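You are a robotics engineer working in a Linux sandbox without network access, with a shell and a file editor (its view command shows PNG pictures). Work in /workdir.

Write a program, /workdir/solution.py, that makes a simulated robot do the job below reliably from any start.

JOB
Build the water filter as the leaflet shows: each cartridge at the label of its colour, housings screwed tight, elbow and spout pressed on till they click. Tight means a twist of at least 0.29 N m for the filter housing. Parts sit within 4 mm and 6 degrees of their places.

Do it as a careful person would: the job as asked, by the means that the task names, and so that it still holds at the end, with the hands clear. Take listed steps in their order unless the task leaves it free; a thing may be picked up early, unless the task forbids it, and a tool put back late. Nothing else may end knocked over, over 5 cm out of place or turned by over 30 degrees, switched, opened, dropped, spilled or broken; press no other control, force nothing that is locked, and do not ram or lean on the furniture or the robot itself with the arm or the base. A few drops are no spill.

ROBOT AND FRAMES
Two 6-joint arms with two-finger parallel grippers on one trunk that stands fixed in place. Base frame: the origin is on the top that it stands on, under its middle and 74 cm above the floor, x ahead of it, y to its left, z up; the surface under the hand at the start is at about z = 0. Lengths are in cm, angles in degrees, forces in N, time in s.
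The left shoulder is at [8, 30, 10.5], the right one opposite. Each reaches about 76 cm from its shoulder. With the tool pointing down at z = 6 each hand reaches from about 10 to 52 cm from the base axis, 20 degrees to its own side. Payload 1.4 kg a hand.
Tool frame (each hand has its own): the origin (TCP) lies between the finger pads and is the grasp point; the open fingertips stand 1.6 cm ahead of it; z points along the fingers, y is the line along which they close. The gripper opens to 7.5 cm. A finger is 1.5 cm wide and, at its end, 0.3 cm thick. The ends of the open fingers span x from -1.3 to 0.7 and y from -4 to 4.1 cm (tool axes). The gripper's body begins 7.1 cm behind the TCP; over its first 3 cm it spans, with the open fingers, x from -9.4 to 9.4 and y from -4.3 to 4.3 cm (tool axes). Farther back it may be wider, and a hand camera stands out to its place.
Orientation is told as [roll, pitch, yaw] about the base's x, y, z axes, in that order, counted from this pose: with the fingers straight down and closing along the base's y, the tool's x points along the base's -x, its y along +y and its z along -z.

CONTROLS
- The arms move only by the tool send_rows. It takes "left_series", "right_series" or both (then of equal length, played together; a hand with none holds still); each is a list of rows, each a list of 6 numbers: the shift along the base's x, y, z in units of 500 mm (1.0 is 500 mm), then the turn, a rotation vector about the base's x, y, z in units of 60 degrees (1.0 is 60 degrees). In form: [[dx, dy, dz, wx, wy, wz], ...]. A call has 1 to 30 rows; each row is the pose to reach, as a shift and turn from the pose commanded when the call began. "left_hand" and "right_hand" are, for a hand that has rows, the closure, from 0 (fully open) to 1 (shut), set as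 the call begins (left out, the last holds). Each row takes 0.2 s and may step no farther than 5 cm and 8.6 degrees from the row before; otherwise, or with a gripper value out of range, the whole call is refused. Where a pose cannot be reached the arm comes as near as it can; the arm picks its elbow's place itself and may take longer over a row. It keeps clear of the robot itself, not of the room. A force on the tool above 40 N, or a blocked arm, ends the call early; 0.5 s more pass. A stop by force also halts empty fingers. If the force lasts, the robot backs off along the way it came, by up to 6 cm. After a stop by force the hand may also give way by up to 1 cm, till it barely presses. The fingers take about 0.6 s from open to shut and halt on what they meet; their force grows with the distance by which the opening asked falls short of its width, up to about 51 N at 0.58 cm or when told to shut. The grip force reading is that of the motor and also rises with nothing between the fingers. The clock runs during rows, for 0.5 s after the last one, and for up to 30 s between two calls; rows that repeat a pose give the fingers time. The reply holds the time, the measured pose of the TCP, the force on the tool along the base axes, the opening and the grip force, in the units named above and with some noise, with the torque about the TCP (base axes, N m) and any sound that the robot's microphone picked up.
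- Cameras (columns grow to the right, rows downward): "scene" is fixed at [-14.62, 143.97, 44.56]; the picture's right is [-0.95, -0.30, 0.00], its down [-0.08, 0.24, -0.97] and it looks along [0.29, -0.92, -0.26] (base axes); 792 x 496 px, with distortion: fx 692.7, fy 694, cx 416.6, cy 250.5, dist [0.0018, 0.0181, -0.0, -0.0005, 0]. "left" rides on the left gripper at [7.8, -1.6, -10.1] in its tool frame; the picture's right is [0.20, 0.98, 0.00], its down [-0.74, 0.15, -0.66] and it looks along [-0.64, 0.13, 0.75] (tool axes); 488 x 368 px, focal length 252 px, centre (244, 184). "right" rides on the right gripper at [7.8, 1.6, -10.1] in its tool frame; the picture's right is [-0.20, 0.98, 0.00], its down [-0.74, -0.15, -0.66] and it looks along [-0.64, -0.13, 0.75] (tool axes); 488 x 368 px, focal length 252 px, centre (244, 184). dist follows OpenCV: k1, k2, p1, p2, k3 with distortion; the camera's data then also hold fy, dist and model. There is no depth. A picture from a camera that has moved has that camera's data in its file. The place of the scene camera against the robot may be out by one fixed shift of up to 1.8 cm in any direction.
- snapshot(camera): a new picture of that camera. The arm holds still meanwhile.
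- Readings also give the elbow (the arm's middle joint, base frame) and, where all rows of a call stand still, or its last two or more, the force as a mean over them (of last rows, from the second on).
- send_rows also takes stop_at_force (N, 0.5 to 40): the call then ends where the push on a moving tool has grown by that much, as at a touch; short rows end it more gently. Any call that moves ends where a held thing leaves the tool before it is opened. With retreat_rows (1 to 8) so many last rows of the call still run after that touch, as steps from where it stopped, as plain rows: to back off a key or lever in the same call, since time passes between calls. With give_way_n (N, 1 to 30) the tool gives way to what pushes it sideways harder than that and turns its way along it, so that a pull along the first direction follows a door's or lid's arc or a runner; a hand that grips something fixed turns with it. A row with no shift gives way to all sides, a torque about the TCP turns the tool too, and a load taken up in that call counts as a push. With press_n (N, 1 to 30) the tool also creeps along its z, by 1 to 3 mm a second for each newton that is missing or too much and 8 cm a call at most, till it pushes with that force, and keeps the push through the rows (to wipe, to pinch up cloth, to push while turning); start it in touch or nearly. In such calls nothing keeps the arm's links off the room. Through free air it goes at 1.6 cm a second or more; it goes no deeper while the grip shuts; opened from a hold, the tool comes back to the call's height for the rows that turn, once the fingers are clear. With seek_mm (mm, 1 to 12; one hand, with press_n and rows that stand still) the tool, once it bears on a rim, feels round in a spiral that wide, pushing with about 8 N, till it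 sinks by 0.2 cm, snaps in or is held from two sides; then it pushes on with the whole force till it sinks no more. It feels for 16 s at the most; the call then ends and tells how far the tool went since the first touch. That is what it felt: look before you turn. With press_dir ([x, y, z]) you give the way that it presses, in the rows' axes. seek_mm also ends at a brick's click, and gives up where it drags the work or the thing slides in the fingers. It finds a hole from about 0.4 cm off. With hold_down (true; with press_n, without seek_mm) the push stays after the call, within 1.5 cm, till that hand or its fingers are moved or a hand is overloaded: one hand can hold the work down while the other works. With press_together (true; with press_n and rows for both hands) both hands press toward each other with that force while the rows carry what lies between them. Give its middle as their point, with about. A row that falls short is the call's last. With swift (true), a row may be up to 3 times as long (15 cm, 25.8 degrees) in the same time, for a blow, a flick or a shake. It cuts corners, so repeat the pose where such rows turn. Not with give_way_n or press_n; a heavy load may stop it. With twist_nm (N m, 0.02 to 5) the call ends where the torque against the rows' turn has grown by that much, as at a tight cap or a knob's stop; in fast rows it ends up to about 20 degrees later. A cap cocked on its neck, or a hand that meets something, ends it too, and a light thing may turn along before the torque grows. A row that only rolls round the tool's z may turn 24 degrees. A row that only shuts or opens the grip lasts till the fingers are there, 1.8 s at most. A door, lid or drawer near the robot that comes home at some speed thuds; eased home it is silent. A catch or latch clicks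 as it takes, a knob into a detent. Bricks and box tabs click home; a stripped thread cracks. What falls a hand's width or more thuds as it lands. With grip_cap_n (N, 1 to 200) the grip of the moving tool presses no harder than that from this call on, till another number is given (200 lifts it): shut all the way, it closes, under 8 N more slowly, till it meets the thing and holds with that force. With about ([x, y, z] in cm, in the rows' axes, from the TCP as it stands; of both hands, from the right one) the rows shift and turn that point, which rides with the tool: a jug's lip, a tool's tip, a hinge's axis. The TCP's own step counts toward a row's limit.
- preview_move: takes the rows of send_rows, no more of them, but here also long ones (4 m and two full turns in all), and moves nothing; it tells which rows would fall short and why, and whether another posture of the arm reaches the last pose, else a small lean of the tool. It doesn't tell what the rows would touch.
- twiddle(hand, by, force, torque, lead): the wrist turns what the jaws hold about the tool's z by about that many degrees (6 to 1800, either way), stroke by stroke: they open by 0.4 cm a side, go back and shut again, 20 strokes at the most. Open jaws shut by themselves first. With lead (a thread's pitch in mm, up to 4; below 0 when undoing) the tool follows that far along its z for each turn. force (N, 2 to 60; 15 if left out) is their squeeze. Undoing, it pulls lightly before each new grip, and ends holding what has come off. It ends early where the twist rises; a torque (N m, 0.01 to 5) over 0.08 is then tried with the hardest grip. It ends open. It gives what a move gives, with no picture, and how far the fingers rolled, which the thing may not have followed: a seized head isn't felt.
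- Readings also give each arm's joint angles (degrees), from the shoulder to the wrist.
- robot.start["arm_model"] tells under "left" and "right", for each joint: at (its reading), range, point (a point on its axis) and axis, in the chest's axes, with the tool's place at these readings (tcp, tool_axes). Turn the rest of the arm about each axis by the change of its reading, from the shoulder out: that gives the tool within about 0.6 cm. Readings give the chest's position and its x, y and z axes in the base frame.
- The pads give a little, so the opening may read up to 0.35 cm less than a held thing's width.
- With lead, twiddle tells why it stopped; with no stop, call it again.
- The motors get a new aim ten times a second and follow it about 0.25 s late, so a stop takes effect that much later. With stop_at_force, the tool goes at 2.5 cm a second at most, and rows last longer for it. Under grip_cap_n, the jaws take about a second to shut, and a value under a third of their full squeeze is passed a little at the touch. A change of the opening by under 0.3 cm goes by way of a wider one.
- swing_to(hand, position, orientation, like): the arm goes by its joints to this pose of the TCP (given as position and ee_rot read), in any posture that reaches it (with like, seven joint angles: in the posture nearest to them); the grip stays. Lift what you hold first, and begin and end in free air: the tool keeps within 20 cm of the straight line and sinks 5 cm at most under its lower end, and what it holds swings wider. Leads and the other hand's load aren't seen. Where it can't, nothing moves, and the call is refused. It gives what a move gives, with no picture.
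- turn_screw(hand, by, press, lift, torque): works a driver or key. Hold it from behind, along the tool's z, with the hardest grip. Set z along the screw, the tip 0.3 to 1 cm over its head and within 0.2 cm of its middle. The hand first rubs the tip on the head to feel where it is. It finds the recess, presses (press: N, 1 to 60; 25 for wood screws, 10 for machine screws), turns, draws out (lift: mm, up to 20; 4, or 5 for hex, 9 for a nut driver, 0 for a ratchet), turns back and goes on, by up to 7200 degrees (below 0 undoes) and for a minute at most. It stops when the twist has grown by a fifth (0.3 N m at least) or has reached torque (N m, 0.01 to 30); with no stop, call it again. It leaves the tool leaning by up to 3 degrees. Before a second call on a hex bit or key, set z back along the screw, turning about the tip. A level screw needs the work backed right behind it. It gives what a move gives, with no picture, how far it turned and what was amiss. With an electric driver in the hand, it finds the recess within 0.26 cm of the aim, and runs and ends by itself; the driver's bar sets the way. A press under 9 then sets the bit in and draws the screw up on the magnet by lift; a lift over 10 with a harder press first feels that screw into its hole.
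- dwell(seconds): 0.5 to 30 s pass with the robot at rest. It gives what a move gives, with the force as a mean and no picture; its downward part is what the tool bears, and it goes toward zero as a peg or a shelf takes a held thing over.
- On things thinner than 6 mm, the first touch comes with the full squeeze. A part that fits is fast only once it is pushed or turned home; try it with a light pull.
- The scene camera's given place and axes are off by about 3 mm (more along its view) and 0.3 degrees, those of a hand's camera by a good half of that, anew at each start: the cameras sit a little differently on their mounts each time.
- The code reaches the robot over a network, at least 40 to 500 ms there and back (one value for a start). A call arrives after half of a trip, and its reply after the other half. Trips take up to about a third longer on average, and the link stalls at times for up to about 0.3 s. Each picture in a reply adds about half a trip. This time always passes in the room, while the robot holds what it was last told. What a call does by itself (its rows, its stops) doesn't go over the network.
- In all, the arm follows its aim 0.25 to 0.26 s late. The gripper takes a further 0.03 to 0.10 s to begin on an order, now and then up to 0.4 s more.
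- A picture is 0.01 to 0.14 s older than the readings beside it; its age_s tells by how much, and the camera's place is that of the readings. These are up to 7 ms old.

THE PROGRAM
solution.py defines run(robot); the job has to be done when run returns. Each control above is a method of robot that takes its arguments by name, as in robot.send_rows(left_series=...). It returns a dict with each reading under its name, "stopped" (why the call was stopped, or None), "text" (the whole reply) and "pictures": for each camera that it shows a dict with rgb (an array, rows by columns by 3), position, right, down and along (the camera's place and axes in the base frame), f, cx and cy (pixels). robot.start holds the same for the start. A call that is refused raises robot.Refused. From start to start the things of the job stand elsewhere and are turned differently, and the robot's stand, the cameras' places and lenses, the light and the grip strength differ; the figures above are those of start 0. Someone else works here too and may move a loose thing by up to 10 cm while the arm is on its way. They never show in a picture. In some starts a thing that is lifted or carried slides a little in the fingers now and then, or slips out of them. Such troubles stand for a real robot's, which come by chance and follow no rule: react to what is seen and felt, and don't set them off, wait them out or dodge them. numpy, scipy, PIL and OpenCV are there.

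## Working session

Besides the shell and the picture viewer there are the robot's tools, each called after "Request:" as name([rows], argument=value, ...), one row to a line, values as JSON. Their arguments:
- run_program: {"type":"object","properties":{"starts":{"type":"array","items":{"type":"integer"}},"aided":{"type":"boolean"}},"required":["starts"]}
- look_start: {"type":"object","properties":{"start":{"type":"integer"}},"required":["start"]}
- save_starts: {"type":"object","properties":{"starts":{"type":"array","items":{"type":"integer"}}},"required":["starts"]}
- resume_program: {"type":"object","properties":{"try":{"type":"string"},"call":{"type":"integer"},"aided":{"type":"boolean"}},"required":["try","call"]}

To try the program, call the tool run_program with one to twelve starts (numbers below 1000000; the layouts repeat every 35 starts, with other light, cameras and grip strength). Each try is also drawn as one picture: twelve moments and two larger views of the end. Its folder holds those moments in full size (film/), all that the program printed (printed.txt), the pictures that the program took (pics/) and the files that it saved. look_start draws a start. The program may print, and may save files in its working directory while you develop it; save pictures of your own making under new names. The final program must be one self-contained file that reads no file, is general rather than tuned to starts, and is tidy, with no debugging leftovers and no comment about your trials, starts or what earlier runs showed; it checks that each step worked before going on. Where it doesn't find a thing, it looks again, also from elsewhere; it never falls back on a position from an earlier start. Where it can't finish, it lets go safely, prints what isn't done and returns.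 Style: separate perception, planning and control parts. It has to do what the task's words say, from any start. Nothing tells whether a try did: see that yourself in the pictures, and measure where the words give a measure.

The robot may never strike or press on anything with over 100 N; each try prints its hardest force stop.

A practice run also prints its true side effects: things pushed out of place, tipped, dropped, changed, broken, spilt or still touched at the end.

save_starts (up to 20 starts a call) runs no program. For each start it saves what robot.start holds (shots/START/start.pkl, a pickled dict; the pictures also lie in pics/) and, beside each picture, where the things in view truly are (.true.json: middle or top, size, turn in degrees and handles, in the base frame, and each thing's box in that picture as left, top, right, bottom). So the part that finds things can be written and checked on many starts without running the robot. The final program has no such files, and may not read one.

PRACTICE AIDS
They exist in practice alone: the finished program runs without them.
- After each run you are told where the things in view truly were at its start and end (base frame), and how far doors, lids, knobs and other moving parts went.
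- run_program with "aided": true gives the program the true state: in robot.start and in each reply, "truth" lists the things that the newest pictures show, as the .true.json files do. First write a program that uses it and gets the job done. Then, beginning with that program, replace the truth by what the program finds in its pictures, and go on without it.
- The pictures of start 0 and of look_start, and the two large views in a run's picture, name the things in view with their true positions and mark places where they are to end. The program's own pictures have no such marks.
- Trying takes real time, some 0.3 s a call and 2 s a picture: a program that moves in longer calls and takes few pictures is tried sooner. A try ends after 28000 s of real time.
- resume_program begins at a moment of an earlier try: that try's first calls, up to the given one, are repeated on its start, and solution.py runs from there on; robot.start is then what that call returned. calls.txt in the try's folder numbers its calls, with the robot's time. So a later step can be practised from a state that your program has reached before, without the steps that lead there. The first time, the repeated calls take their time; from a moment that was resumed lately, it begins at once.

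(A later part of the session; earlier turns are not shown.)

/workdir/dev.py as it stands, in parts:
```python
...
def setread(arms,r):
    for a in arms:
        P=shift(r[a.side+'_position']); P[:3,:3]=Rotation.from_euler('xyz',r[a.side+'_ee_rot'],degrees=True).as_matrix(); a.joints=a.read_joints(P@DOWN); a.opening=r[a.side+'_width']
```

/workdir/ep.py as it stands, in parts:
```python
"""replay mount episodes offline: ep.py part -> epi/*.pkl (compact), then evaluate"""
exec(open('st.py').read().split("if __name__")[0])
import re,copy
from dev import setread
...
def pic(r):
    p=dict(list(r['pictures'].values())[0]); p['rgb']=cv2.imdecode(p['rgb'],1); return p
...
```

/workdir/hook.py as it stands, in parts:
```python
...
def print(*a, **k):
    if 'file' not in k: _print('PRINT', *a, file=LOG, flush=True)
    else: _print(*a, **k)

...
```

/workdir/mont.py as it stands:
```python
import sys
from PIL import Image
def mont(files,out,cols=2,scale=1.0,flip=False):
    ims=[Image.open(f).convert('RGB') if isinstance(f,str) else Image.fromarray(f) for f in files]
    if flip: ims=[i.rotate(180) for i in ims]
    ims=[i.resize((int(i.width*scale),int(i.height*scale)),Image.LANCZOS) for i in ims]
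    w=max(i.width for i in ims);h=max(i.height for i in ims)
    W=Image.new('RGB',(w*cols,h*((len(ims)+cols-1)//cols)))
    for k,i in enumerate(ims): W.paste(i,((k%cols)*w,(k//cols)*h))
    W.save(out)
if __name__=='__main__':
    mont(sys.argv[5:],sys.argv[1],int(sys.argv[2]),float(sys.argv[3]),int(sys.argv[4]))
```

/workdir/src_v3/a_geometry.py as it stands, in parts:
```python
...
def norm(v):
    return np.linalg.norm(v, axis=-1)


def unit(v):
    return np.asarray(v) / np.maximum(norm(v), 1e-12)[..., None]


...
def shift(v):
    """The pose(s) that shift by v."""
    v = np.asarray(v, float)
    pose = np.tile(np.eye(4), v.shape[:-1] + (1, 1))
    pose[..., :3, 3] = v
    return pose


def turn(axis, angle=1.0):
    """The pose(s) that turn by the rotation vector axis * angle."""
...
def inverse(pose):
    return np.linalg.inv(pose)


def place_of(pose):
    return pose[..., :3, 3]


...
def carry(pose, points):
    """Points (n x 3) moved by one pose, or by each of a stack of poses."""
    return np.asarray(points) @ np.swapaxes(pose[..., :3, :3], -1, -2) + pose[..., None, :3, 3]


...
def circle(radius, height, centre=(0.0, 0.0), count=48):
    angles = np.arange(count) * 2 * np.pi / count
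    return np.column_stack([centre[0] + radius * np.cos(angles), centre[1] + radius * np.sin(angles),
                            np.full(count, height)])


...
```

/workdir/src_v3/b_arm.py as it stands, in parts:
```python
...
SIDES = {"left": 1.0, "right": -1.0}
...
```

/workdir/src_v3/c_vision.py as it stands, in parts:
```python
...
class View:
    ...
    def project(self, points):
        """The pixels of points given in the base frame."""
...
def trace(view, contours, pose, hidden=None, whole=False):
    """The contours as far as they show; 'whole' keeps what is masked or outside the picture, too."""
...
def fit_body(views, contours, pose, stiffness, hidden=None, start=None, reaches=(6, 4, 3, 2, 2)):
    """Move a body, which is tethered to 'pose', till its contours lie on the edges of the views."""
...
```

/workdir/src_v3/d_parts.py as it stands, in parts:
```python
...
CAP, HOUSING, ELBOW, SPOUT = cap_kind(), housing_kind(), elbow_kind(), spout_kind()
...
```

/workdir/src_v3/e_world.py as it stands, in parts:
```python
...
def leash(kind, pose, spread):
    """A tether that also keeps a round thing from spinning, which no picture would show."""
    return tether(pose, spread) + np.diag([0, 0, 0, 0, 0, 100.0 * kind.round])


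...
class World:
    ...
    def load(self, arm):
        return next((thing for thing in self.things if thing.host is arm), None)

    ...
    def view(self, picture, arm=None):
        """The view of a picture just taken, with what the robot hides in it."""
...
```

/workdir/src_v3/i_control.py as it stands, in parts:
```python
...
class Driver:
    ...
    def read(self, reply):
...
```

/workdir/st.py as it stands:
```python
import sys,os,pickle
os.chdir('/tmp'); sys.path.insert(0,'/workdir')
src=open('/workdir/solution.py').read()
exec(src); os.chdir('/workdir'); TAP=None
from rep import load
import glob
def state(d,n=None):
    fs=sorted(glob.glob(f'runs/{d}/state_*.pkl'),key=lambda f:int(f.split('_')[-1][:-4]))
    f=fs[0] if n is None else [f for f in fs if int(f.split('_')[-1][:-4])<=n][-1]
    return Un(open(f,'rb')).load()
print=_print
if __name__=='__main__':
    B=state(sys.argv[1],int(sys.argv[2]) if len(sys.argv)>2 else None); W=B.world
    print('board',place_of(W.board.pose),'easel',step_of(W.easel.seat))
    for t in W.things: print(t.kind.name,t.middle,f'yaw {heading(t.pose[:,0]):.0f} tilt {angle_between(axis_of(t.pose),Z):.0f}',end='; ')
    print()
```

```bash
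cd /workdir; sed -n '/def detour/,$p' src/h_plan.py; sed -n '/^def leash/,/^$/p;/^def lying/,/^$/p' src/*.py
```

```text
    def detour(self, thing, step, ignore=()):
        """The first move of the best way to a seat on which the thing may be put down and taken anew."""
        nodes = [self.at_source(thing, ignore), self.at_seat(thing, step, ignore)]
        if any(np.isinf(node.costs).all() for node in nodes):
            return None
        for count, poses in enumerate(self.stops(thing)):
            nodes += [self.holds(thing, pose) for pose in poses]
            links = [[self.link(thing, a, b, step if b is nodes[1] else None) for b in nodes] for a in nodes]
            costs = np.array([[link.cost + 3 for link in row] for row in links])
            following = dijkstra(costs.T, indices=1, return_predecessors=True)[1][0]
            if following > 0 and count > 1:
                return links[0][following]
        return None

    def clearing(self, thing, step):
        """A move that takes another loose thing out of the way of this one."""
        others = sorted((other for other in self.world.loose() if other is not thing),
                        key=lambda other: norm(other.middle - thing.middle) - other.kind.height)
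        for ignore in [[other] for other in others[:3]] + [others]:
            wish = self.detour(thing, step, ignore)
            if not wish:
                continue
            tools = ways(np.array([wish.source, wish.target]) @ wish.grasp.pose, wish.grasp.standoff, LIFT)
            joints, hand = wish.arm.reach(tools.reshape(-1, 4, 4)), gripper_balls(wish.grasp.opening)
            needed = [post(4, 0, 20).moved(shift(point * [1, 1, 0]))
                      for point in carry(tools[:, 0], [[0, 0, 0], [8, 0, -14], [-5, 0, -18]]).reshape(-1, 3)]
            for other in ignore:
                if self.room(wish.arm, joints, hand, other.solids()).min() < 0:
                    source = self.at_source(other)
                    move = cheapest(self.link(other, source, self.holds(other, pose))
                                    for poses in self.stops(other, needed) for pose in poses)
                    if move:
                        return move
        return None

    def strokes(self, housing):
        """An arm, a grasp, the first and last angle of a long clockwise stroke round a housing, and one to come in at."""
        angles = np.arange(720, 0, -10.0)
        best = (np.inf,)
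        for arm, grasp in itertools.product(self.world.arms, GRASPS[HOUSING]):
            if not grasp.exact:
                continue
            solids = self.obstacles(arm, [housing], alone=True)
            tools = housing.pose @ turn(Z, angles[:36]) @ grasp.pose
            heights = shift([0 * Z, 0.5 * Z, -Z]) @ tools[:, None]
            costs = self.posture_costs(arm, heights, gripper_balls(grasp.width + 1.2), solids)
            doors = self.posture_costs(arm, tools[:, None] @ shift([-2 * Z, -4 * Z]), gripper_balls(7), solids)
            for length in range(3, 18):
                spans = np.lib.stride_tricks.sliding_window_view(np.tile([costs, doors], 2), length + 1, 1)
                means = spans[0].mean(1) + spans[1].min(1)
                first = means.argmin()
                cost = means[first] + grasp.cost + 50 / length
                if cost < best[0]:
                    best = (cost, arm, grasp, *angles[[first, first + length, first + spans[1, first].argmin()]])
        if np.isinf(best[0]):
            raise Setback("no hand can turn the housing")
        return best[1:]

    # ---- Ways through free air ----

    def lead_in(self, arm, tool, grasp):
        """The posture farthest back along the fingers from which the hand can come straight in."""
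        joints = arm.reach(tool @ shift(-Z * np.linspace(grasp.standoff, 12, 8)[:, None]))
        joints = arm.within(joints[:max(1, leading(arm.slack(joints) > -3))])
        rooms = self.room(arm, joints, gripper_balls(grasp.opening), self.obstacles(arm))
        return joints[max(0, leading(rooms >= min(rooms[0] - 0.1, 1.5)) - 1)]

    def route(self, arm, goal, opening):
        """Postures that lead the arm to a goal: up, across and down. A load is carried no higher than it has to be."""
        solids, hand = self.obstacles(arm), self.hand_balls(arm, opening)

        def room(joints):
            return self.room(arm, joints, hand, solids)

        def raised(joints, height):
            tool = arm.tool(joints)
            rise = min(height - carry(tool, hand[:, :3])[:, 2].min(), norm(place_of(arm.pose - arm.tool(goal))[:2]))
            if rise < 1:
                return joints[None]
            way = arm.reach(shift(np.linspace(0, rise, 9)[:, None] * Z) @ tool)
            way[1:, 3] = arm.within(way[1:], -1)[:, 3]
            rooms = room(way)
            return way[:max(1, leading(rooms >= min(rooms[0] - 0.1, 1.5)))]

        tries = [(9.5, 2.5, 0), (13, 2.5, 0)] if self.world.load(arm) else []
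        for height, margin, count in tries + [(17, 2.5, 60), (17, 1.5, 120), (17, 0.6, 250)]:
            up, down = raised(arm.joints, height), raised(goal, height)[::-1]
            across = self.connect(arm, up[-1], down[0], room, margin, count)
            if across is not None:
                return np.vstack([up, across, down])
        raise Setback("no clear way for the arm")

    def connect(self, arm, start, goal, room, margin, count):
        """The shortest chain of random postures from start to goal that keeps a margin, or None."""
        ends = np.array([start, goal])
        end_rooms, end_places = room(ends), place_of(arm.tool(ends))

        def free(joints):
            away = norm(place_of(arm.tool(joints))[:, None] - end_places)
            return room(joints) >= np.minimum(margin, (end_rooms - 0.3 + 0.06 * margin * away).min(1))

        if free(polyline(ends, 3.0)).all():
            return ends
        if not count:
            return None
        nodes = start + self.rng.uniform(-0.2, 1.2, (count, 1)).clip(0, 1) * (goal - start)
        nodes += self.rng.uniform(0.15, 1, (count, 1)) * self.rng.normal([0, -25, 5, 0, 0, 0], 20, (count, 6))
        nodes = arm.within(nodes.clip(Arm.LOW, Arm.HIGH))
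        nodes = np.vstack([ends, nodes[free(nodes)]])
        lengths = joint_distance(nodes[:, None], nodes) + 3
        checked = set()
        while len(checked) < 2 * count:
            previous = dijkstra(lengths, indices=1, return_predecessors=True)[1]
            if previous[0] < 0:
                break
            chain = [0]
            while chain[-1] != 1:
                chain.append(previous[chain[-1]])
            for edge in set(itertools.pairwise(chain)) - checked:
                checked.add(edge)
                if not free(polyline(nodes[list(edge)], 3.0)).all():
                    lengths[edge] = lengths[edge[::-1]] = np.inf
                    break
            else:
                return nodes[chain]
        return None

    # ---- Where to look from ----

    @staticmethod
    def visibility(view, joints, points, hidden=None):
        """How well the camera of a hand's view would show each point from each posture, from 0 to 1."""
        cameras = view.arm.tool(joints) @ view.arm.mount
        as_now = carry(view.pose @ inverse(cameras), points)
        return view.shows(view.project(as_now), hidden) * np.clip((62 - norm(as_now - view.eye)) / 30, 0, 1)

    def vantage(self, view, tool, wanted):
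        """The posture nearest to a tool pose from which a share of the manifold shows past the load and the parts."""
        arm, manifold = view.arm, self.world.manifold
        changes = grid(range(-15, 16, 3), range(-15, 16, 3), (-8, -4, 0, 3, 6), (0, 15, 30))
        joints = arm.reach(shift(changes[:, :3]) @ tool @ turn(Y, changes[:, 3]))
        able = (arm.slack(joints) > 0) | ~changes.any(1)
        changes, joints = changes[able], joints[able]
        points = carry(manifold.pose, grid(np.linspace(-16, 16, 17), (-5, -2, 2, 5), [0]))
        shown = self.visibility(view, joints, points, self.world.hidden_by_load(view))
        for thing in self.world.things:
            if thing.host is manifold:
                shown[screens(thing, place_of(arm.tool(joints) @ arm.mount), points)] = 0
        costs = norm(changes * [1, 1, 1, 0.4]) + 250 * wanted * np.maximum(0, wanted - shown.mean(1))
        hand, solids = self.hand_balls(arm, arm.opening), self.obstacles(arm)
        return next(joints[i] for i in np.argsort(costs)
                    if not changes[i].any() or self.room(arm, joints[[i]], hand, solids)[0] > 2)

    def lookouts(self, views, count, focus=None, earlier=()):
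        """For the arm of each view, postures that add most to earlier views of the table, or of a focus on it."""
        points = carry(self.world.board.pose, grid(np.arange(-36, 34, 4), np.arange(-52, 59, 4), [2.5]))
        points = points[np.min([solid.distance(points) for solid in self.world.fixtures()], 0) > 1]
        if focus is None:
            wanted = 1 / (1 + self.world.board.solids()[0].distance(points) / 10)
        else:
            wanted = np.exp(-(norm((points - focus)[:, :2]) / 14) ** 2)
        for view in earlier:
            wanted *= 1 - 0.6 * self.visibility(view, view.joints, points)
        postures = np.array([[yaw, shoulder, elbow, 84, lean, roll]
                             for yaw, lean, roll in grid(range(-84, 85, 14), (-20, 0, 20), range(-110, 111, 55))
                             for shoulder, elbow in ((-42, 120), (-25, 100), (-5, 85), (15, 62), (27, 50))])
        postures[:, 0] += self.rng.uniform(-5, 5)
        choices, chosen = {}, {view.arm: [] for view in views}
        for view in views:
            solids = self.obstacles(view.arm, alone=True)
            clear = view.arm.within(postures)
            clear = clear[self.room(view.arm, clear, gripper_balls(0), solids) > 2.5]
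            choices[view.arm] = clear, self.visibility(view, clear, points) * self.rng.uniform(0.9, 1, (len(clear), 1))
        for _, (arm, (clear, quality)) in itertools.product(range(count), choices.items()):
            novelty = np.min([joint_distance(clear, other) / 50 for other in chosen[arm]] + [np.ones(len(clear))], 0)
            best = np.argmax(quality @ wanted * novelty)
            chosen[arm].append(clear[best])
            wanted *= 1 - 0.6 * quality[best]
        return {arm: min(itertools.permutations(stops),
                         key=lambda order: joint_distance(np.array(order), [arm.joints, *order[:-1]]).sum())
                for arm, stops in chosen.items()}
def lying(pose):
    return abs(pose[2, 2]) < 0.6

def leash(kind, pose, spread):
    """A tether that also keeps a round thing from spinning, which no picture would show."""
    return tether(pose, spread) + np.diag([0, 0, 0, 0, 0, 100.0 * kind.round])
```

```bash
cd /workdir; grep -B3 -n "held thing left" runs/01[4568]_*/log.txt | grep "#" | sed 's/runs.//; s/.log.txt//; s/ T \[[^]]*\]//; s/ F \[[^]]*\]//' | cut -c1-150 | grep -v snap; cat src/e_world.py src/g2_find.py
```

```text
014_start12-92-#70 t132 send r n5  [35.62, 9.27, 5.21] w 2.77 5.2 
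014_start12:95:#72 t136 send r n16  [34.12, -13.75, 8.91] w 1.64 0.1 stopped in row 16 (right hand): the held thing left the tool; the commanded pose 
014_start12:280:#195 t371 send l n16  [33.52, -12.56, 11.7] w 4.64 0.1 stopped in row 4 (left hand): the held thing left the tool; the commanded pose 
014_start3:216:#136 t196 send l n17  [27.44, 10.71, 13.38] w 4.46 0.1 stopped in row 5 (left hand): the held thing left the tool; the commanded pose i
015_start32-489-#326 t608 send l n6  [12.88, 49.81, 3.09] w 5.36 0.0 
015_start32-490-#327 t609 send l n3  [12.52, 49.77, 2.6] w 5.36 0.0 
015_start32-491-#328 t611 send l n3 {'grip_cap_n': 30, 'left_hand': 1.0} [12.51, 49.78, 2.56] w 3.69 18.5 
015_start32:492:#329 t614 send l n5  [12.15, 49.89, 5.87] w 0.33 0.0 stopped in row 5 (left hand): the held thing left the tool; the commanded pose is
016_start21-99-#76 t140 send l n5  [39.41, 34.62, 4.8] w 2.76 6.5 
016_start21:102:#78 t144 send l n17  [28.59, 11.16, 9.13] w 1.66 0.0 stopped in row 17 (left hand): the held thing left the tool; the commanded pose i
018_start13-1072-#630 t1293 send r n4  [13.08, -8.18, 17.55] w 0.68 58.1 
018_start13-1073-#631 t1294 send r n3 {'stop_at_force': 15} [13.0, -8.32, 17.08] w 0.68 58.1 
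018_start13:1074:#632 t1296 send r n3 {'stop_at_force': 15} [13.07, -8.19, 16.52] w 0.01 44.6 stopped in row 3 (right hand): the held thing left the t
from d_parts import *
# ======================================================================================
# Perception 3: what is known of the workplace
# ======================================================================================


TALLEST = 14.5  # no loose thing stands higher


class Setback(Exception):
    """Something didn't go as planned."""


@dataclass(eq=False)
class Thing:
    """A thing and what it rests on: a landmark of its own, the manifold or an arm."""
    kind: Kind
    host: object
    seat: np.ndarray = field(default_factory=lambda: np.eye(4))

    @property
    def pose(self):
        return self.host.pose @ self.seat

    @property
    def middle(self):
        return place_of(self.pose @ shift(Z * self.kind.height / 2))

    def solids(self):
        pose = self.pose
        return [solid.moved(pose) for solid in self.kind.solids]

    def rest_on(self, host, pose):
        self.host, self.seat = host, inverse(host.pose) @ pose


def leash(kind, pose, spread):
    """A tether that also keeps a round thing from spinning, which no picture would show."""
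    return tether(pose, spread) + np.diag([0, 0, 0, 0, 0, 100.0 * kind.round])


def adrift(kind, pose):
    """A landmark for a thing of which it isn't known what it rests on."""
    return Landmark(pose, pose, leash(kind, pose, [2, 2, 0.4, 8, 8, 20]))


class World:
    def __init__(self, arms):
        self.arms = arms
        self.atlas = Atlas(arms)
        self.board = None
        self.easel = None
        self.manifold = None
        self.things = []
        self.uncharted = [block([-200, -200, 0], [200, 200, TALLEST])]  # where things may stand unseen
        self.as_laid_out = True  # no part can have fallen yet
        self.lost_at = None
        self.glimpsed_at = None  # where a missing thing has shown, but not well enough
        self.casts = {}  # the board's hue in each hand's camera
        self.stages = leaflet()
        self.steps = [step for stage in self.stages for step in stage]

    def open_steps(self):
        """What is left of the first stage that isn't done."""
        left = ([step for step in stage if not step.done] for stage in self.stages)
        return next(filter(None, left), [])

    def missing(self):
        """The kind of each thing whose place isn't known."""
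        needed = Counter([MANIFOLD] + [step.kind for step in self.steps])
        return list((needed - Counter(thing.kind for thing in self.things)).elements())

    def lose(self, thing):
        self.things.remove(thing)
        self.lost_at = thing.middle
        self.uncharted = [post(14, 0, min(thing.kind.height + 2, TALLEST)).moved(shift(thing.middle * [1, 1, 0]))]

    def load(self, arm):
        return next((thing for thing in self.things if thing.host is arm), None)

    def loose(self, kind=None):
        return [thing for thing in self.things
                if isinstance(thing.host, Landmark) and thing is not self.manifold and kind in (None, thing.kind)]

    def fixtures(self):
        """The walls, the table's edges and the leaflet on its stand, which lie round the board, and the robot's stand."""
        room = [block([37.5, -200, 0], [80, 200, 200]), block([-200, -100, 0], [200, -58.5, 200]),
                block([-200, 60, 0], [200, 200, 5])]
        easels = [self.easel.pose] if self.easel else self.board.pose @ shift(grid([18.5], (-7, 7), [0]))
        return ([solid.moved(self.board.pose) for solid in room] + stand_solids(self.arms)
                + [solid.moved(pose) for solid in EASEL.solids for pose in easels])

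    def furniture(self):
        return [block([-200, -200, -20], [200, 200, 0])] + self.board.solids() + self.fixtures() + self.uncharted

    def floor(self, points):
        """The height of the table, the board or one of its rests under each point."""
        heights = np.zeros(points.shape[:-1])
        for solid, top in zip(self.board.solids(), [BOARD_TOP] + 6 * [REST_TOP]):
            heights[solid.distance(points * [1, 1, 0]) < 0] = top
        return heights

    def over_manifold(self, points):
        """Which points lie on or above the manifold's top face."""
        return self.manifold.solids()[0].distance(points * [1, 1, 0] + Z * (self.manifold.pose[2, 3] - 1.5)) < 0

    def rests(self, kind, pose, doubt=0.4):
        """How a part that stands at about this pose may rest: on the board, leaning on its edge, or on the table."""
        below = place_of(pose) * [1, 1, 0] - 50 * Z
        beyond, *probes = self.board.solids()[0].distance(below + 0.01 * np.array([0 * Z, X, Y, Z]))
        upright = shift(place_of(pose) * [1, 1, 0]) @ swing(axis_of(pose), Z) @ turn(turn_of(pose))
        poses = []
        if beyond < doubt:
            heights = self.floor(below + lathe([(0.3, 0), (kind.radius / 2, 0)])).reshape(2, -1).clip(BOARD_TOP)
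            poses += [shift(Z * height) @ upright for height in sorted({heights[0].min(), heights.max()})]
        if -doubt < beyond < kind.radius + doubt:
            sine = min(BOARD_TOP / (kind.radius + np.clip(beyond, 0, kind.radius)), 0.5)
            lean = turn(np.cross(Z, unit(probes - beyond)), np.degrees(np.arcsin(sine)))
            poses.append(shift(Z * kind.radius * sine) @ about(place_of(upright), lean) @ upright)
        return poses + [upright] * int(beyond > kind.radius - doubt)

    def landmark(self, kind, pose):
        """A landmark for a thing seen at this pose. Where the ground tells its height and tilt, they are kept to."""
        if kind is MANIFOLD or kind.may_lie and lying(pose):
            up, feet, rise = Z, grid((-16, 16), (-5, 5), [0]), MANIFOLD_DEPTH
            if lying(pose):
                up, feet, rise = axis_of(pose) * [1, 1, 0], grid([0], [0], np.arange(-0.5, kind.height + 1)), kind.radius
            level = about(place_of(pose), swing(axis_of(pose), up)) @ pose
            heights = self.floor(carry(level, feet))
            level[2, 3] = heights[0] + rise
            rests = [] if np.ptp(heights) else [level]
        else:
            rests = self.rests(kind, pose)
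        rest = min(rests, default=None,
                   key=lambda rest: angle_between(axis_of(rest), axis_of(pose)) + 3 * abs(rest[2, 3] - pose[2, 3]))
        if rest is None or pose[2, 3] > rest[2, 3] + 1.0 or angle_between(axis_of(rest), axis_of(pose)) > 12:
            return adrift(kind, pose)
        height, tilt = (0.2, 4) if len(rests) > 1 else (0.1, 1.5) if 0.6 < rest[2, 2] < 0.999 else (0.04, 0.3)
        return Landmark(pose, rest, leash(kind, rest, [2, 2, height, tilt, tilt, 20]))

    def view(self, picture, arm=None):
        """The view of a picture just taken, with what the robot hides in it."""
        view = View(picture, arm)
        others = [other for other in self.arms if other is not arm]
        solids = stand_solids(self.arms) + [solid for other in others for solid in other.solids(other.joints)]
        view.blocked = view.cover([solid.cloud() for solid in solids + (arm.solids(arm.joints)[:1] if arm else [])])
        view.blocked |= view.cover([piece for each in self.arms for piece in each.gripper()], 5)
        return view

    def hidden_by_load(self, view):
        load = self.load(view.arm)
        tool = view.arm.tool(view.joints)
        return view.cover([solid.moved(tool @ load.seat).cloud() for solid in load.kind.solids] if load else [], 3)

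    def hidden(self, view, target):
        """The mask of what other things may hide of the target."""
        def covers(thing):
            if target in (self.manifold, self.board) or thing.host is view.arm:
                return True
            if thing is self.manifold and (target.host is view.arm or self.over_manifold(target.middle)):
                return False
            offset = thing.middle - target.middle
            if norm(offset[:2]) < 1.5:
                outer = thing.kind is HOUSING or target.kind is not HOUSING and offset[2] > 0
                return outer and target.host is not view.arm
            nearer = norm((thing.middle - view.eye)[:2]) < norm((target.middle - view.eye)[:2])
            return nearer and 2 * offset[2] + thing.kind.height + target.kind.height > 0

        mask = view.cover([solid.cloud() for thing in self.things if thing is not target and covers(thing)
                           for solid in thing.solids()], 3)
        if target.kind is SEAL and target.host is self.manifold:
            mask |= view.cover([carry(target.pose, circle(2.38, BOSS_TOP))])
        return mask
from g_track import *
# ======================================================================================
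# Perception 6: finding things anywhere on the table
# ======================================================================================


def ramp(values, start, end):
    return np.clip((values - start) / (end - start), 0, 1)


def colour_maps(world, view):
    """How much each pixel looks like each colour, judged against the board under the same light."""
    logs = np.log(view.rgb + 10)
    ground = view.project(carry(world.board.pose, grid(range(-30, 31, 2), range(-56, 57, 2), [0])))
    light = logs.mean(2)
    light -= np.median(np.append(pick(light, ground[view.shows(ground)]), np.median(light)))
    red, _, blue = np.moveaxis(logs - logs[..., 1:2] - world.casts[view.arm], 2, 0)
    grey = ramp(np.maximum(np.abs(red), np.abs(blue + 0.01)), 0.16, 0.08)
    return {"white": ramp(light, 0.12, 0.3) * grey, "black": ramp(light, -0.35, -0.7) * grey,
            "cream": ramp(light, 0.0, 0.25) * ramp(blue, -0.27, -0.2),
            "orange": ramp(blue, -0.5, -0.7), "green": ramp(red, -0.15, -0.35) * ramp(blue, -0.1, -0.25),
            "red": ramp(red + blue, 0.15, 0.4), "blue": np.sqrt(ramp(blue - red, 0.04, 0.4)),
            "shiny": ramp(cv2.morphologyEx(light, cv2.MORPH_GRADIENT, np.ones((3, 3))), 0.06, 0.2) * grey}


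MARKINGS = {  # points of each thing that show a colour
    MANIFOLD: {"white": grid(np.linspace(-15, 15, 8), (-2, 4), [0]), "orange": grid((6, 8.4, 10.8), [-4], [0]),
               "black": grid((-2.5, 0, 2.5), [-4], [0])},
    HOUSING: {"blue": lathe([(2.6, 0.7), (2.6, 9.8)], count=10)},
    **{kind: {kind.name.split()[0]: lathe([(1.2, 1.8), (1.2, 4), (1.2, 6.2)], count=6)} for kind in CARTRIDGES},
    CAP: {"green": circle(1.8, 1.0, count=10)}, WASHER: {"red": circle(1.0, 0.25, count=8)},
    SEAL: {"black": circle(2.65, 0.25, count=16)}, SPOUT: {"shiny": lathe([(1.6, 0.4), (0.9, 3.1)], count=8)},
    ELBOW: {"white": grid((0, -1.2), [0], [2.35])}}


def stances(kind):
    """The ways in which a thing may rest on even ground with its middle over the origin: standing, and lying."""
    if kind is MANIFOLD:
        return [shift(Z * MANIFOLD_DEPTH) @ turn(Z, np.arange(0, 360, 5))]
    if kind in RINGS:
        return [shift([0 * Z, (REST_TOP - BOARD_TOP) * Z])]
    laid = turn(Z, np.arange(0, 180, 15)) @ shift(Z * kind.radius) @ turn(Y, 90) @ shift(-Z * kind.height / 2)
    return [turn(Z, np.arange(0, 360, 10) if kind is ELBOW else [0])] + [laid] * kind.may_lie


def falls(kind):
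    """The ways in which a part may come to rest after a fall, with its markings over the origin."""
    tilts = [20, 40] + [65, 90] * (kind not in RINGS) + [115] * (kind is HOUSING)
    poses = turn(Z, np.arange(0, 360, 30))[:, None] @ turn(Y, tilts)
    poses = np.vstack([*poses, turn(Y, [0, 180] if kind in (CAP, HOUSING) else [0])])
    if not kind.round:
        poses = np.vstack(turn(Z, np.arange(0, 360, 15))[:, None] @ turn(X if kind is ELBOW else Y, [0, -95, 95]))
    shape = [solid.cloud() for solid in kind.solids] + [circle(kind.radius, 0)]
    offsets = carry(poses, np.vstack(list(MARKINGS[kind].values()))).mean(1)
    offsets[:, 2] = carry(poses, np.vstack(shape))[..., 2].min(1)
    return shift(-offsets) @ poses


class Space:
    """The space over the table as small cubes, and the colours that some views show in them."""
    SIZE = 0.5

    def __init__(self, world, views):
        self.world, self.views = world, views
        self.maps = [{name: np.uint8(255 * image) for name, image in colour_maps(world, view).items()} for view in views]
        x, y, _ = place_of(world.board.pose)
        self.ground = np.stack(np.meshgrid(np.arange(-4, x + 38, self.SIZE), np.arange(y - 60, y + 62, self.SIZE), 0.0,
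                                           indexing="ij"), -1)[:, :, 0]
        self.ground[..., 2] = np.minimum(world.floor(self.ground), BOARD_TOP)
        self.free = np.min([solid.distance(self.ground + 2 * Z) for solid in world.fixtures()], 0) > 0.5
        self.levels = np.arange(0.25, 13, self.SIZE)
        self.shape = (len(self.levels), *self.free.shape)
        self.sight = [self.sighted(view) for view in views]

    def sighted(self, view):
        """The running numbers of the cubes that a view shows from near enough, and those of their pixels."""
        numbers = np.zeros(self.shape, np.int32)
        for layer, level in zip(numbers, self.levels):
            cubes = self.ground + Z * level
            pixels = view.project(cubes)
            seen = view.shows(pixels) & (norm(cubes - view.eye) < 65)
            layer[:] = np.where(seen, np.round(pixels) @ [1, view.size[0]], -1)
        seen = np.flatnonzero(numbers >= 0).astype(np.int32)
        return seen, numbers.ravel()[seen]

    def votes(self, colour, masks):
        """For each cube, the share of the views in which it has this colour."""
        total, count = np.zeros((2, np.prod(self.shape)), np.float32)
        for maps, mask, (cubes, pixels) in zip(self.maps, masks, self.sight):
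            image = np.float32(maps[colour]) / 255
            patches = cv2.dilate(image, np.ones((3, 3))) - 0.8 * cv2.blur(image, (91, 91))
            total[cubes] += (np.maximum(patches, 0) * (1 - mask)).ravel()[pixels]
            count[cubes] += (1 - mask).ravel()[pixels]
        return (total / (count + 0.7)).reshape(self.shape)

    def colouring(self, thing):
        """The share of a thing's markings that show their colours."""
        shares = [0.0]
        for view, maps in zip(self.views, self.maps):
            for colour, points in MARKINGS[thing.kind].items() if showing([view], thing) else []:
                pixels = view.project(carry(thing.pose, points))
                shares += list(pick(maps[colour], pixels[view.shows(pixels, self.world.hidden(view, thing))]) / 255)
        return np.mean(shares)

    def candidates(self, kind, count, fallen):
        """The poses at which a thing's markings find most of their colours, with that share."""
        world, ground = self.world, self.ground.copy()
        known = [world.easel] + [thing for thing in world.things if kind is not MANIFOLD]
        clouds = {thing: [solid.cloud() for solid in thing.solids()] for thing in known}
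        if fallen:
            ground[world.over_manifold(ground), 2] = world.manifold.pose[2, 3]
            if kind not in (CARTRIDGES[0], ELBOW):
                clouds[world.manifold] = [carry(world.manifold.pose, label) for label in LABELS]
        masks = [view.cover(itertools.chain(*clouds.values()), 2) for view in self.views]
        votes = {colour: self.votes(colour, masks) / len(MARKINGS[kind]) for colour in MARKINGS[kind]}
        taken = [norm((ground - thing.middle)[..., :2]) < thing.kind.radius for thing in world.loose()]
        free, found = self.free & ~np.any(taken, 0), []
        for poses in shift([0 * Z, BOSS_TOP * Z])[:, None] @ falls(kind) if fallen else stances(kind):
            merit = np.zeros((len(poses), *self.shape[1:]), np.float32)
            for colour, points in MARKINGS[kind].items():
                for own, offsets in zip(merit, np.round(carry(poses, points) / self.SIZE - 0.5 * Z).astype(int)):
                    for x, y, z in offsets:
                        own += np.roll(votes[colour][np.clip(z, 0, self.shape[0] - 1)], (-x, -y), (0, 1)) / len(points)
            best, merit = merit.argmax(0), merit.max(0) * free
            for _ in range(count):
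                at = np.unravel_index(merit.argmax(), merit.shape)
                found.append((merit[at], shift(ground[at]) @ poses[best[at]]))
                merit[norm((ground - ground[at])[..., :2]) < min(kind.radius + 1.5, 5)] = 0
        return found


def showing(views, thing):
    """The views that show a thing from near enough."""
    corners = np.vstack([solid.cloud() for solid in thing.solids()])
    return [view for view in views
            if norm(thing.middle - view.eye) < 60 and view.shows(view.project(corners)).mean() > 0.2]


def fit_all(world, views, thing, spread, reaches=(5, 3, 2)):
    """Fit a thing to all views that show it."""
    views = showing(views, thing)
    return fit_body(views, thing.kind.contours, thing.pose, leash(thing.kind, thing.pose, spread),
                    [world.hidden(view, thing) for view in views], reaches=reaches)


def standings(world, kind, pose):
    """What a thing seen at about this pose may truly be: turned round, or leaning on the board's edge."""
    middle = carry(pose, [Z * kind.height / 2])[0]
    yaws = {ELBOW: range(0, 360, 30), SPOUT: range(0, 360, 15), HOUSING: (0, 180) if lying(pose) else [0]}
    rests = [pose] if kind is MANIFOLD or lying(pose) else world.rests(kind, pose, 1.5)
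    for rest, yaw in itertools.product(rests, yaws.get(kind, [0])):
        start = rest if kind is SPOUT else shift((middle - carry(rest, [Z * kind.height / 2])[0]) * [1, 1, 0]) @ rest
        yield about(middle, turn(Z, yaw)) @ start if lying(pose) else start @ turn(Z, yaw)


def examine(world, views, kind, pose, fallen):
    """The best fit of a thing whose markings show at about this pose."""
    thing = Thing(kind, world.landmark(kind, pose))
    views = showing(views, thing)
    masks = [world.hidden(view, thing) for view in views]
    guesses = standings(world, kind, pose)
    if fallen:
        guesses = falls(kind)
        guesses = shift(place_of(pose - guesses[norm(turn_of(guesses @ inverse(pose))).argmin()])) @ guesses
    starts, fits = [], []
    for guess in guesses:
        trials = around(guess, 1.5, 11)
        merit = sum((rank_poses(view, kind.contours, guess, trials, mask) for view, mask in zip(views, masks)),
                    np.zeros(len(trials)))
        starts.append((merit.max(), trials[merit.argmax()]))
    for _, start in sorted(starts, key=lambda pair: -pair[0])[:12]:
        for reaches in ((6, 4), (3, 2)):
            mark = adrift(kind, start) if fallen else world.landmark(kind, start)
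            fit = fit_body(views, kind.contours, mark.expected, mark.stiffness, masks, start, reaches)
            start = fit.pose
        fits.append(fit)
    return max(fits, key=lambda fit: fit.count * fit.support)


def find_easel(world, views):
    """The leaflet's stand, which is behind the board."""
    easel = Thing(EASEL, world.board, shift([19, 0, 0]))
    trials = shift(grid(np.arange(-3, 3.1, 0.4), np.arange(-12, 12.1, 0.4), [0])) @ easel.pose
    merit = sum(rank_poses(view, EASEL.contours, easel.pose, trials, whole=True) for view in views)
    easel.rest_on(world.board, trials[merit.argmax()])
    fit = fit_body(views, EASEL.contours, easel.pose, tether(easel.pose, [1, 1, 0.1, 0.3, 0.3, 2]))
    easel.rest_on(world.board, fit.pose)
    return easel


def is_gone(world, views, thing):
    fit = fit_all(world, views, thing, [0.3, 0.3, 0.15, 1, 1, 2])
    return fit.support < 0.25 * thing.kind.clarity and sum(outline.weights.sum() for _, outline in fit.traces) > 40


def take_stock(world, views):
    """Check what is known against some views, and find in them what is missing."""
    world.easel = world.easel or find_easel(world, views)
    world.glimpsed_at = None
    space = Space(world, views)
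    if not world.manifold or is_gone(world, views, world.manifold):
        mounted = [thing for thing in world.things if thing.host is world.manifold]
        world.things = [thing for thing in world.things if thing not in mounted and thing is not world.manifold]
        found = discover(world, space, MANIFOLD)
        if not found:
            world.things += mounted
            return
        world.manifold = found[0]
        for thing in mounted:
            thing.host = world.manifold
        world.things += mounted
    world.things = [thing for thing in world.things if thing is world.manifold or not is_gone(world, views, thing)]
    for step in world.steps:
        if step.part and step.part not in world.things:
            step.part, step.tight, step.clicked = None, False, False
    for step in world.open_steps():
        if step.kind in world.missing() and not step.part and world.lost_at is not None:
            thing = Thing(step.kind, world.manifold, step.seat.copy())
            fit = fit_all(world, views, thing, [0.15, 0.15, 0.2, 2, 2, 4])
            shows = fit.support > 0.55 * step.kind.clarity and fit.count > 15 and space.colouring(thing) > 0.3
            if shows and sits_in(world, fit.pose, step):
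                step.part = thing
                world.things.append(thing)
    for least in (0.3, 0.13):
        for kind in MARKINGS:
            discover(world, space, kind, least)
        chart(world, views, [world.manifold] + world.loose())
        if not world.missing():
            break
        space = Space(world, views)


def discover(world, space, kind, least=0.13):
    """Add the missing things of a kind whose colours and outline, taken together, show at least so well."""
    wanted, rated = world.missing().count(kind), []
    if not wanted:
        return []
    cases = [False] if world.as_laid_out or kind is MANIFOLD else [False, True]
    candidates = [(*pair, fallen) for fallen in cases for pair in space.candidates(kind, wanted + 3, fallen)]
    for colouring, pose, fallen in sorted(candidates, key=lambda candidate: -candidate[0]):
        if sum(rating > 0.8 * colouring for rating, _ in rated) >= wanted or colouring < least:
            break
        fit = examine(world, space.views, kind, pose, fallen)
        thing = Thing(kind, world.landmark(kind, fit.pose))
        rating = colouring * (1.25 * fit.support / kind.clarity - 0.25)
        twins = [pair for pair in rated if norm(pair[1].middle - thing.middle) < 1.7 * kind.radius]
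        if kind in RINGS and abs(fit.pose[2, 2]) < 0.7:
            continue
        if fit.witnesses < 2 or fit.support < (0.6 if fallen else 0.48) * kind.clarity:
            if fit.witnesses and rating > least and world.glimpsed_at is None:
                world.glimpsed_at = thing.middle
        elif rating > max([least] + [other for other, _ in twins]):
            rated = [pair for pair in rated if pair not in twins] + [(rating, thing)]
    found = [thing for _, thing in sorted(rated, key=lambda pair: -pair[0])[:wanted]]
    world.things += found
    return found
```

```bash
cd /workdir; cat src/f_detect.py; n=$(grep -n "elbow doesn" runs/018_start30/log.txt | cut -d: -f1); W=150 ./ll 018_start30 $((n-32)) $((n+8)) | grep "elbow"
```

```text
from e_world import *
# ======================================================================================
# Perception 4: finding things
# ======================================================================================


def find_board(view):
    """The drying board in a picture of the scene camera, by its border and the rings on its rests; or None."""
    rings = [Silhouette(circle(2.9, REST_TOP + 0.2, at), DARKER, 0.5) for at in SEAL_RESTS]
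    rings += [Silhouette(circle(1.4, REST_TOP + 0.2, at), REDDER) for at in WASHER_RESTS]
    candidates = shift(grid(np.arange(20, 50, 0.6), np.arange(-45, 45, 0.6), [0]))
    merit = np.zeros(len(candidates))
    for y in (-30, 0, 30):
        near = np.abs(candidates[:, 1, 3] - y) <= 15
        merit[near] = sum(rank_poses(view, contours, shift([35, y, 0]), candidates[near], whole=True)
                          for contours in (BOARD.contours, rings))
    pose = candidates[merit.argmax()]
    fit = fit_body([view], BOARD.contours + rings, pose, tether(pose, [1, 1, 0.5, 0.1, 0.1, 0.2]))
    if fit.support < 0.2:
        return None
    pose = shift(place_of(fit.pose) * [1, 1, 0])
    return Thing(BOARD, Landmark(pose, pose, tether(pose, [1.5, 1.5, 0.02, 0.02, 0.02, 0.3])))


def calibrate_mount(view):
    """Find how a hand's camera sits on its mount from where it shows the open fingers."""
    arm = view.arm
    outline = polyline(FINGER_OUTLINE, 0.3) + Y * arm.opening / 2
    fingers = [Border(carry(inverse(arm.mount), (outline * [1, way, 1])[::-way]), DARKER) for way in (-1, 1)]
    fit = fit_body([view], fingers, view.pose, tether(np.eye(4), [0.15, 0.15, 0.25, 0.17, 0.17, 0.17]),
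                   reaches=(14, 10, 7, 4, 3, 2))
    if fit.support > 0.5:
        arm.mount = arm.mount @ inverse(fit.pose) @ view.pose


def calibrate_on_board(world, views):
    """Find the arms' errors from how the board's border lies in the hands' pictures."""
    board, atlas = world.board, world.atlas
    for arm in world.arms:
        own = [view for view in views if view.arm is arm]
        rng = np.random.default_rng(0)
        mean, spread = arm.errors, Arm.ERROR_SPREAD
        for blur in (9, 7, 5, 4, 3):
            trials = mean + spread * rng.standard_normal((500, len(mean)))
            merit = sum(rank_poses(view, BOARD.contours, board.pose, blur=blur, whole=True,
                                   candidates=view.pose @ inverse(arm.tool(view.joints, trials) @ arm.mount) @ board.pose)
                        for view in own)
            best = trials[np.argsort(-merit)[:25]]
            mean, spread = best.mean(0), best.std(0)
        arm.errors = mean
    earlier = list(atlas.sightings)
    for reach in (10, 7, 5, 3):
        atlas.sightings = list(earlier)
        for view in views:
            view.refresh()
            fit = fit_body([view], BOARD.contours, board.pose, tether(board.pose, np.full(6, 0.1 * reach)),
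                           reaches=(reach, 0.7 * reach))
            if fit.count > 5:
                atlas.note(board.host, view, fit)
        atlas.adjust((10, 4, 2))
    for view in views:
        view.refresh()


def colour_casts(world, views):
    """The hue in which each hand's camera shows the grey board."""
    samples = {arm: [] for arm in world.arms}
    for view in views:
        pixels = view.project(carry(world.board.pose, grid(range(-14, 15), range(-40, 41), [BOARD_TOP])))
        logs = np.log(pick(view.rgb, pixels[view.shows(pixels)]) + 10)
        samples[view.arm].append(logs - logs[:, 1:2])
    return {arm: np.median(np.vstack(own), 0) for arm, own in samples.items()}
 SLIDE elbow True [0.12 0.03 0.25]
 fit elbow sup 0.68 n 32 moved [ 0.02 -0.08 0.29] turn 6.5 tilt 1.7 err [ 0.07 -0.07 0.32] ttilt 0 [4.2,7.6]
 SITS elbow False [ 0.08 0.02 0.29 -0.11 -1.79 -6.24]
PRINT Trying again: the elbow doesnt sit right.
=== ADVANCE elbow 1 call 607 cpu 46
MOVE elbow left tilt -10 cost 1.8 [31.07 31.64 6.23] -> [31.04 31.68 4.25] IN
#609s fit elbow sup 0.77 n 36 moved [-0.02 0.02 0.04] turn 2.0 tilt 0.5 err [ 0.04 -0.1 0.37] ttilt 0 [4.2,7.6]
```

```bash
cd /workdir; cat > q.py <<'EOF'
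exec(open('ep.py').read().split("\nif __name__")[0])
from mont import mont
L=pickle.load(open('views_elbow.pkl','rb')); W=state('018_start0',60).world; C=[]
for d,c,side,err,rd,r,t in L:
    a=W.arms[list(SIDES).index(side)]; a.errors=err; a.mount=state(d,60).world.arms[list(SIDES).index(side)].mount; setread(W.arms,rd); v=W.view(pic(r),a)
    P=shift(t['centre'])@turn(Z,t['yaw'])@shift([.59,0,-1.7]); e=carry(inverse(P),[v.eye])[0]-[0,0,1.7]
    C.append((norm(e),d,c,v,P,e))
C.sort(key=lambda x:x[0]); ims=[]; O=[]
for s,d,c,v,P,e in C:
    f=fit_body([v],ELBOW.contours,P,leash(ELBOW,P,[.8,.8,.8,.1,.1,3]))
    if f.count>25: O.append(place_of(inverse(P)@f.pose)@unit(e)/s*100)
    if len(ims)<12 and f.count>25:
        f=fit_body([v],ELBOW.contours,P,leash(ELBOW,P,[.1,.1,.06,.1,.1,1]),start=f.pose); P=f.pose
        tr=trace(v,ELBOW.contours,P,None); U=v.project(carry(P,tr.points)); m=(U.max(0)+U.min(0))/2; k=170/np.ptp(U,axis=0).max()
        im=cv2.warpAffine(v.rgb.clip(0,255).astype(np.uint8),np.array([[-k,0,110+k*m[0]],[0,-k,110+k*m[1]]]),(220,220),flags=cv2.INTER_CUBIC)
        for u in U: cv2.circle(im,tuple(np.round([110,110]-k*(u-m)).astype(int).tolist()),1,(255,0,0),-1)
        ims.append(im)
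mont(ims,'v/a.png',6); print(np.round(O,1),np.mean(O))
EOF
python q.py
```

```text
[-0.8 -1.1 -1.   2.6 -1.4  6.5  3.   3.9  7.   0.  -1.3 -1.8  3.  -0.1 -0.5 -0.1 -0.2 -0.8  2.2  2.3  1.5 -1.7  1.3  0.6 -1.7  1.7 -3.1  2.6 -1.3  2.6 -1.2 -1.2  1.9
 -1.4  2.8  2.9  2.9  2.4  0.1 -0.9 -1.  -2.2  1.5  2.2 -0.2  1.7  1.7 -1.8 -1.3 -1.3 -1.1 -0.2  0.4 -1.6  0.7 -1.5 -1.  -1.2 -1.4 -1.2  0.5 -0.1] 0.3922941994827947
```

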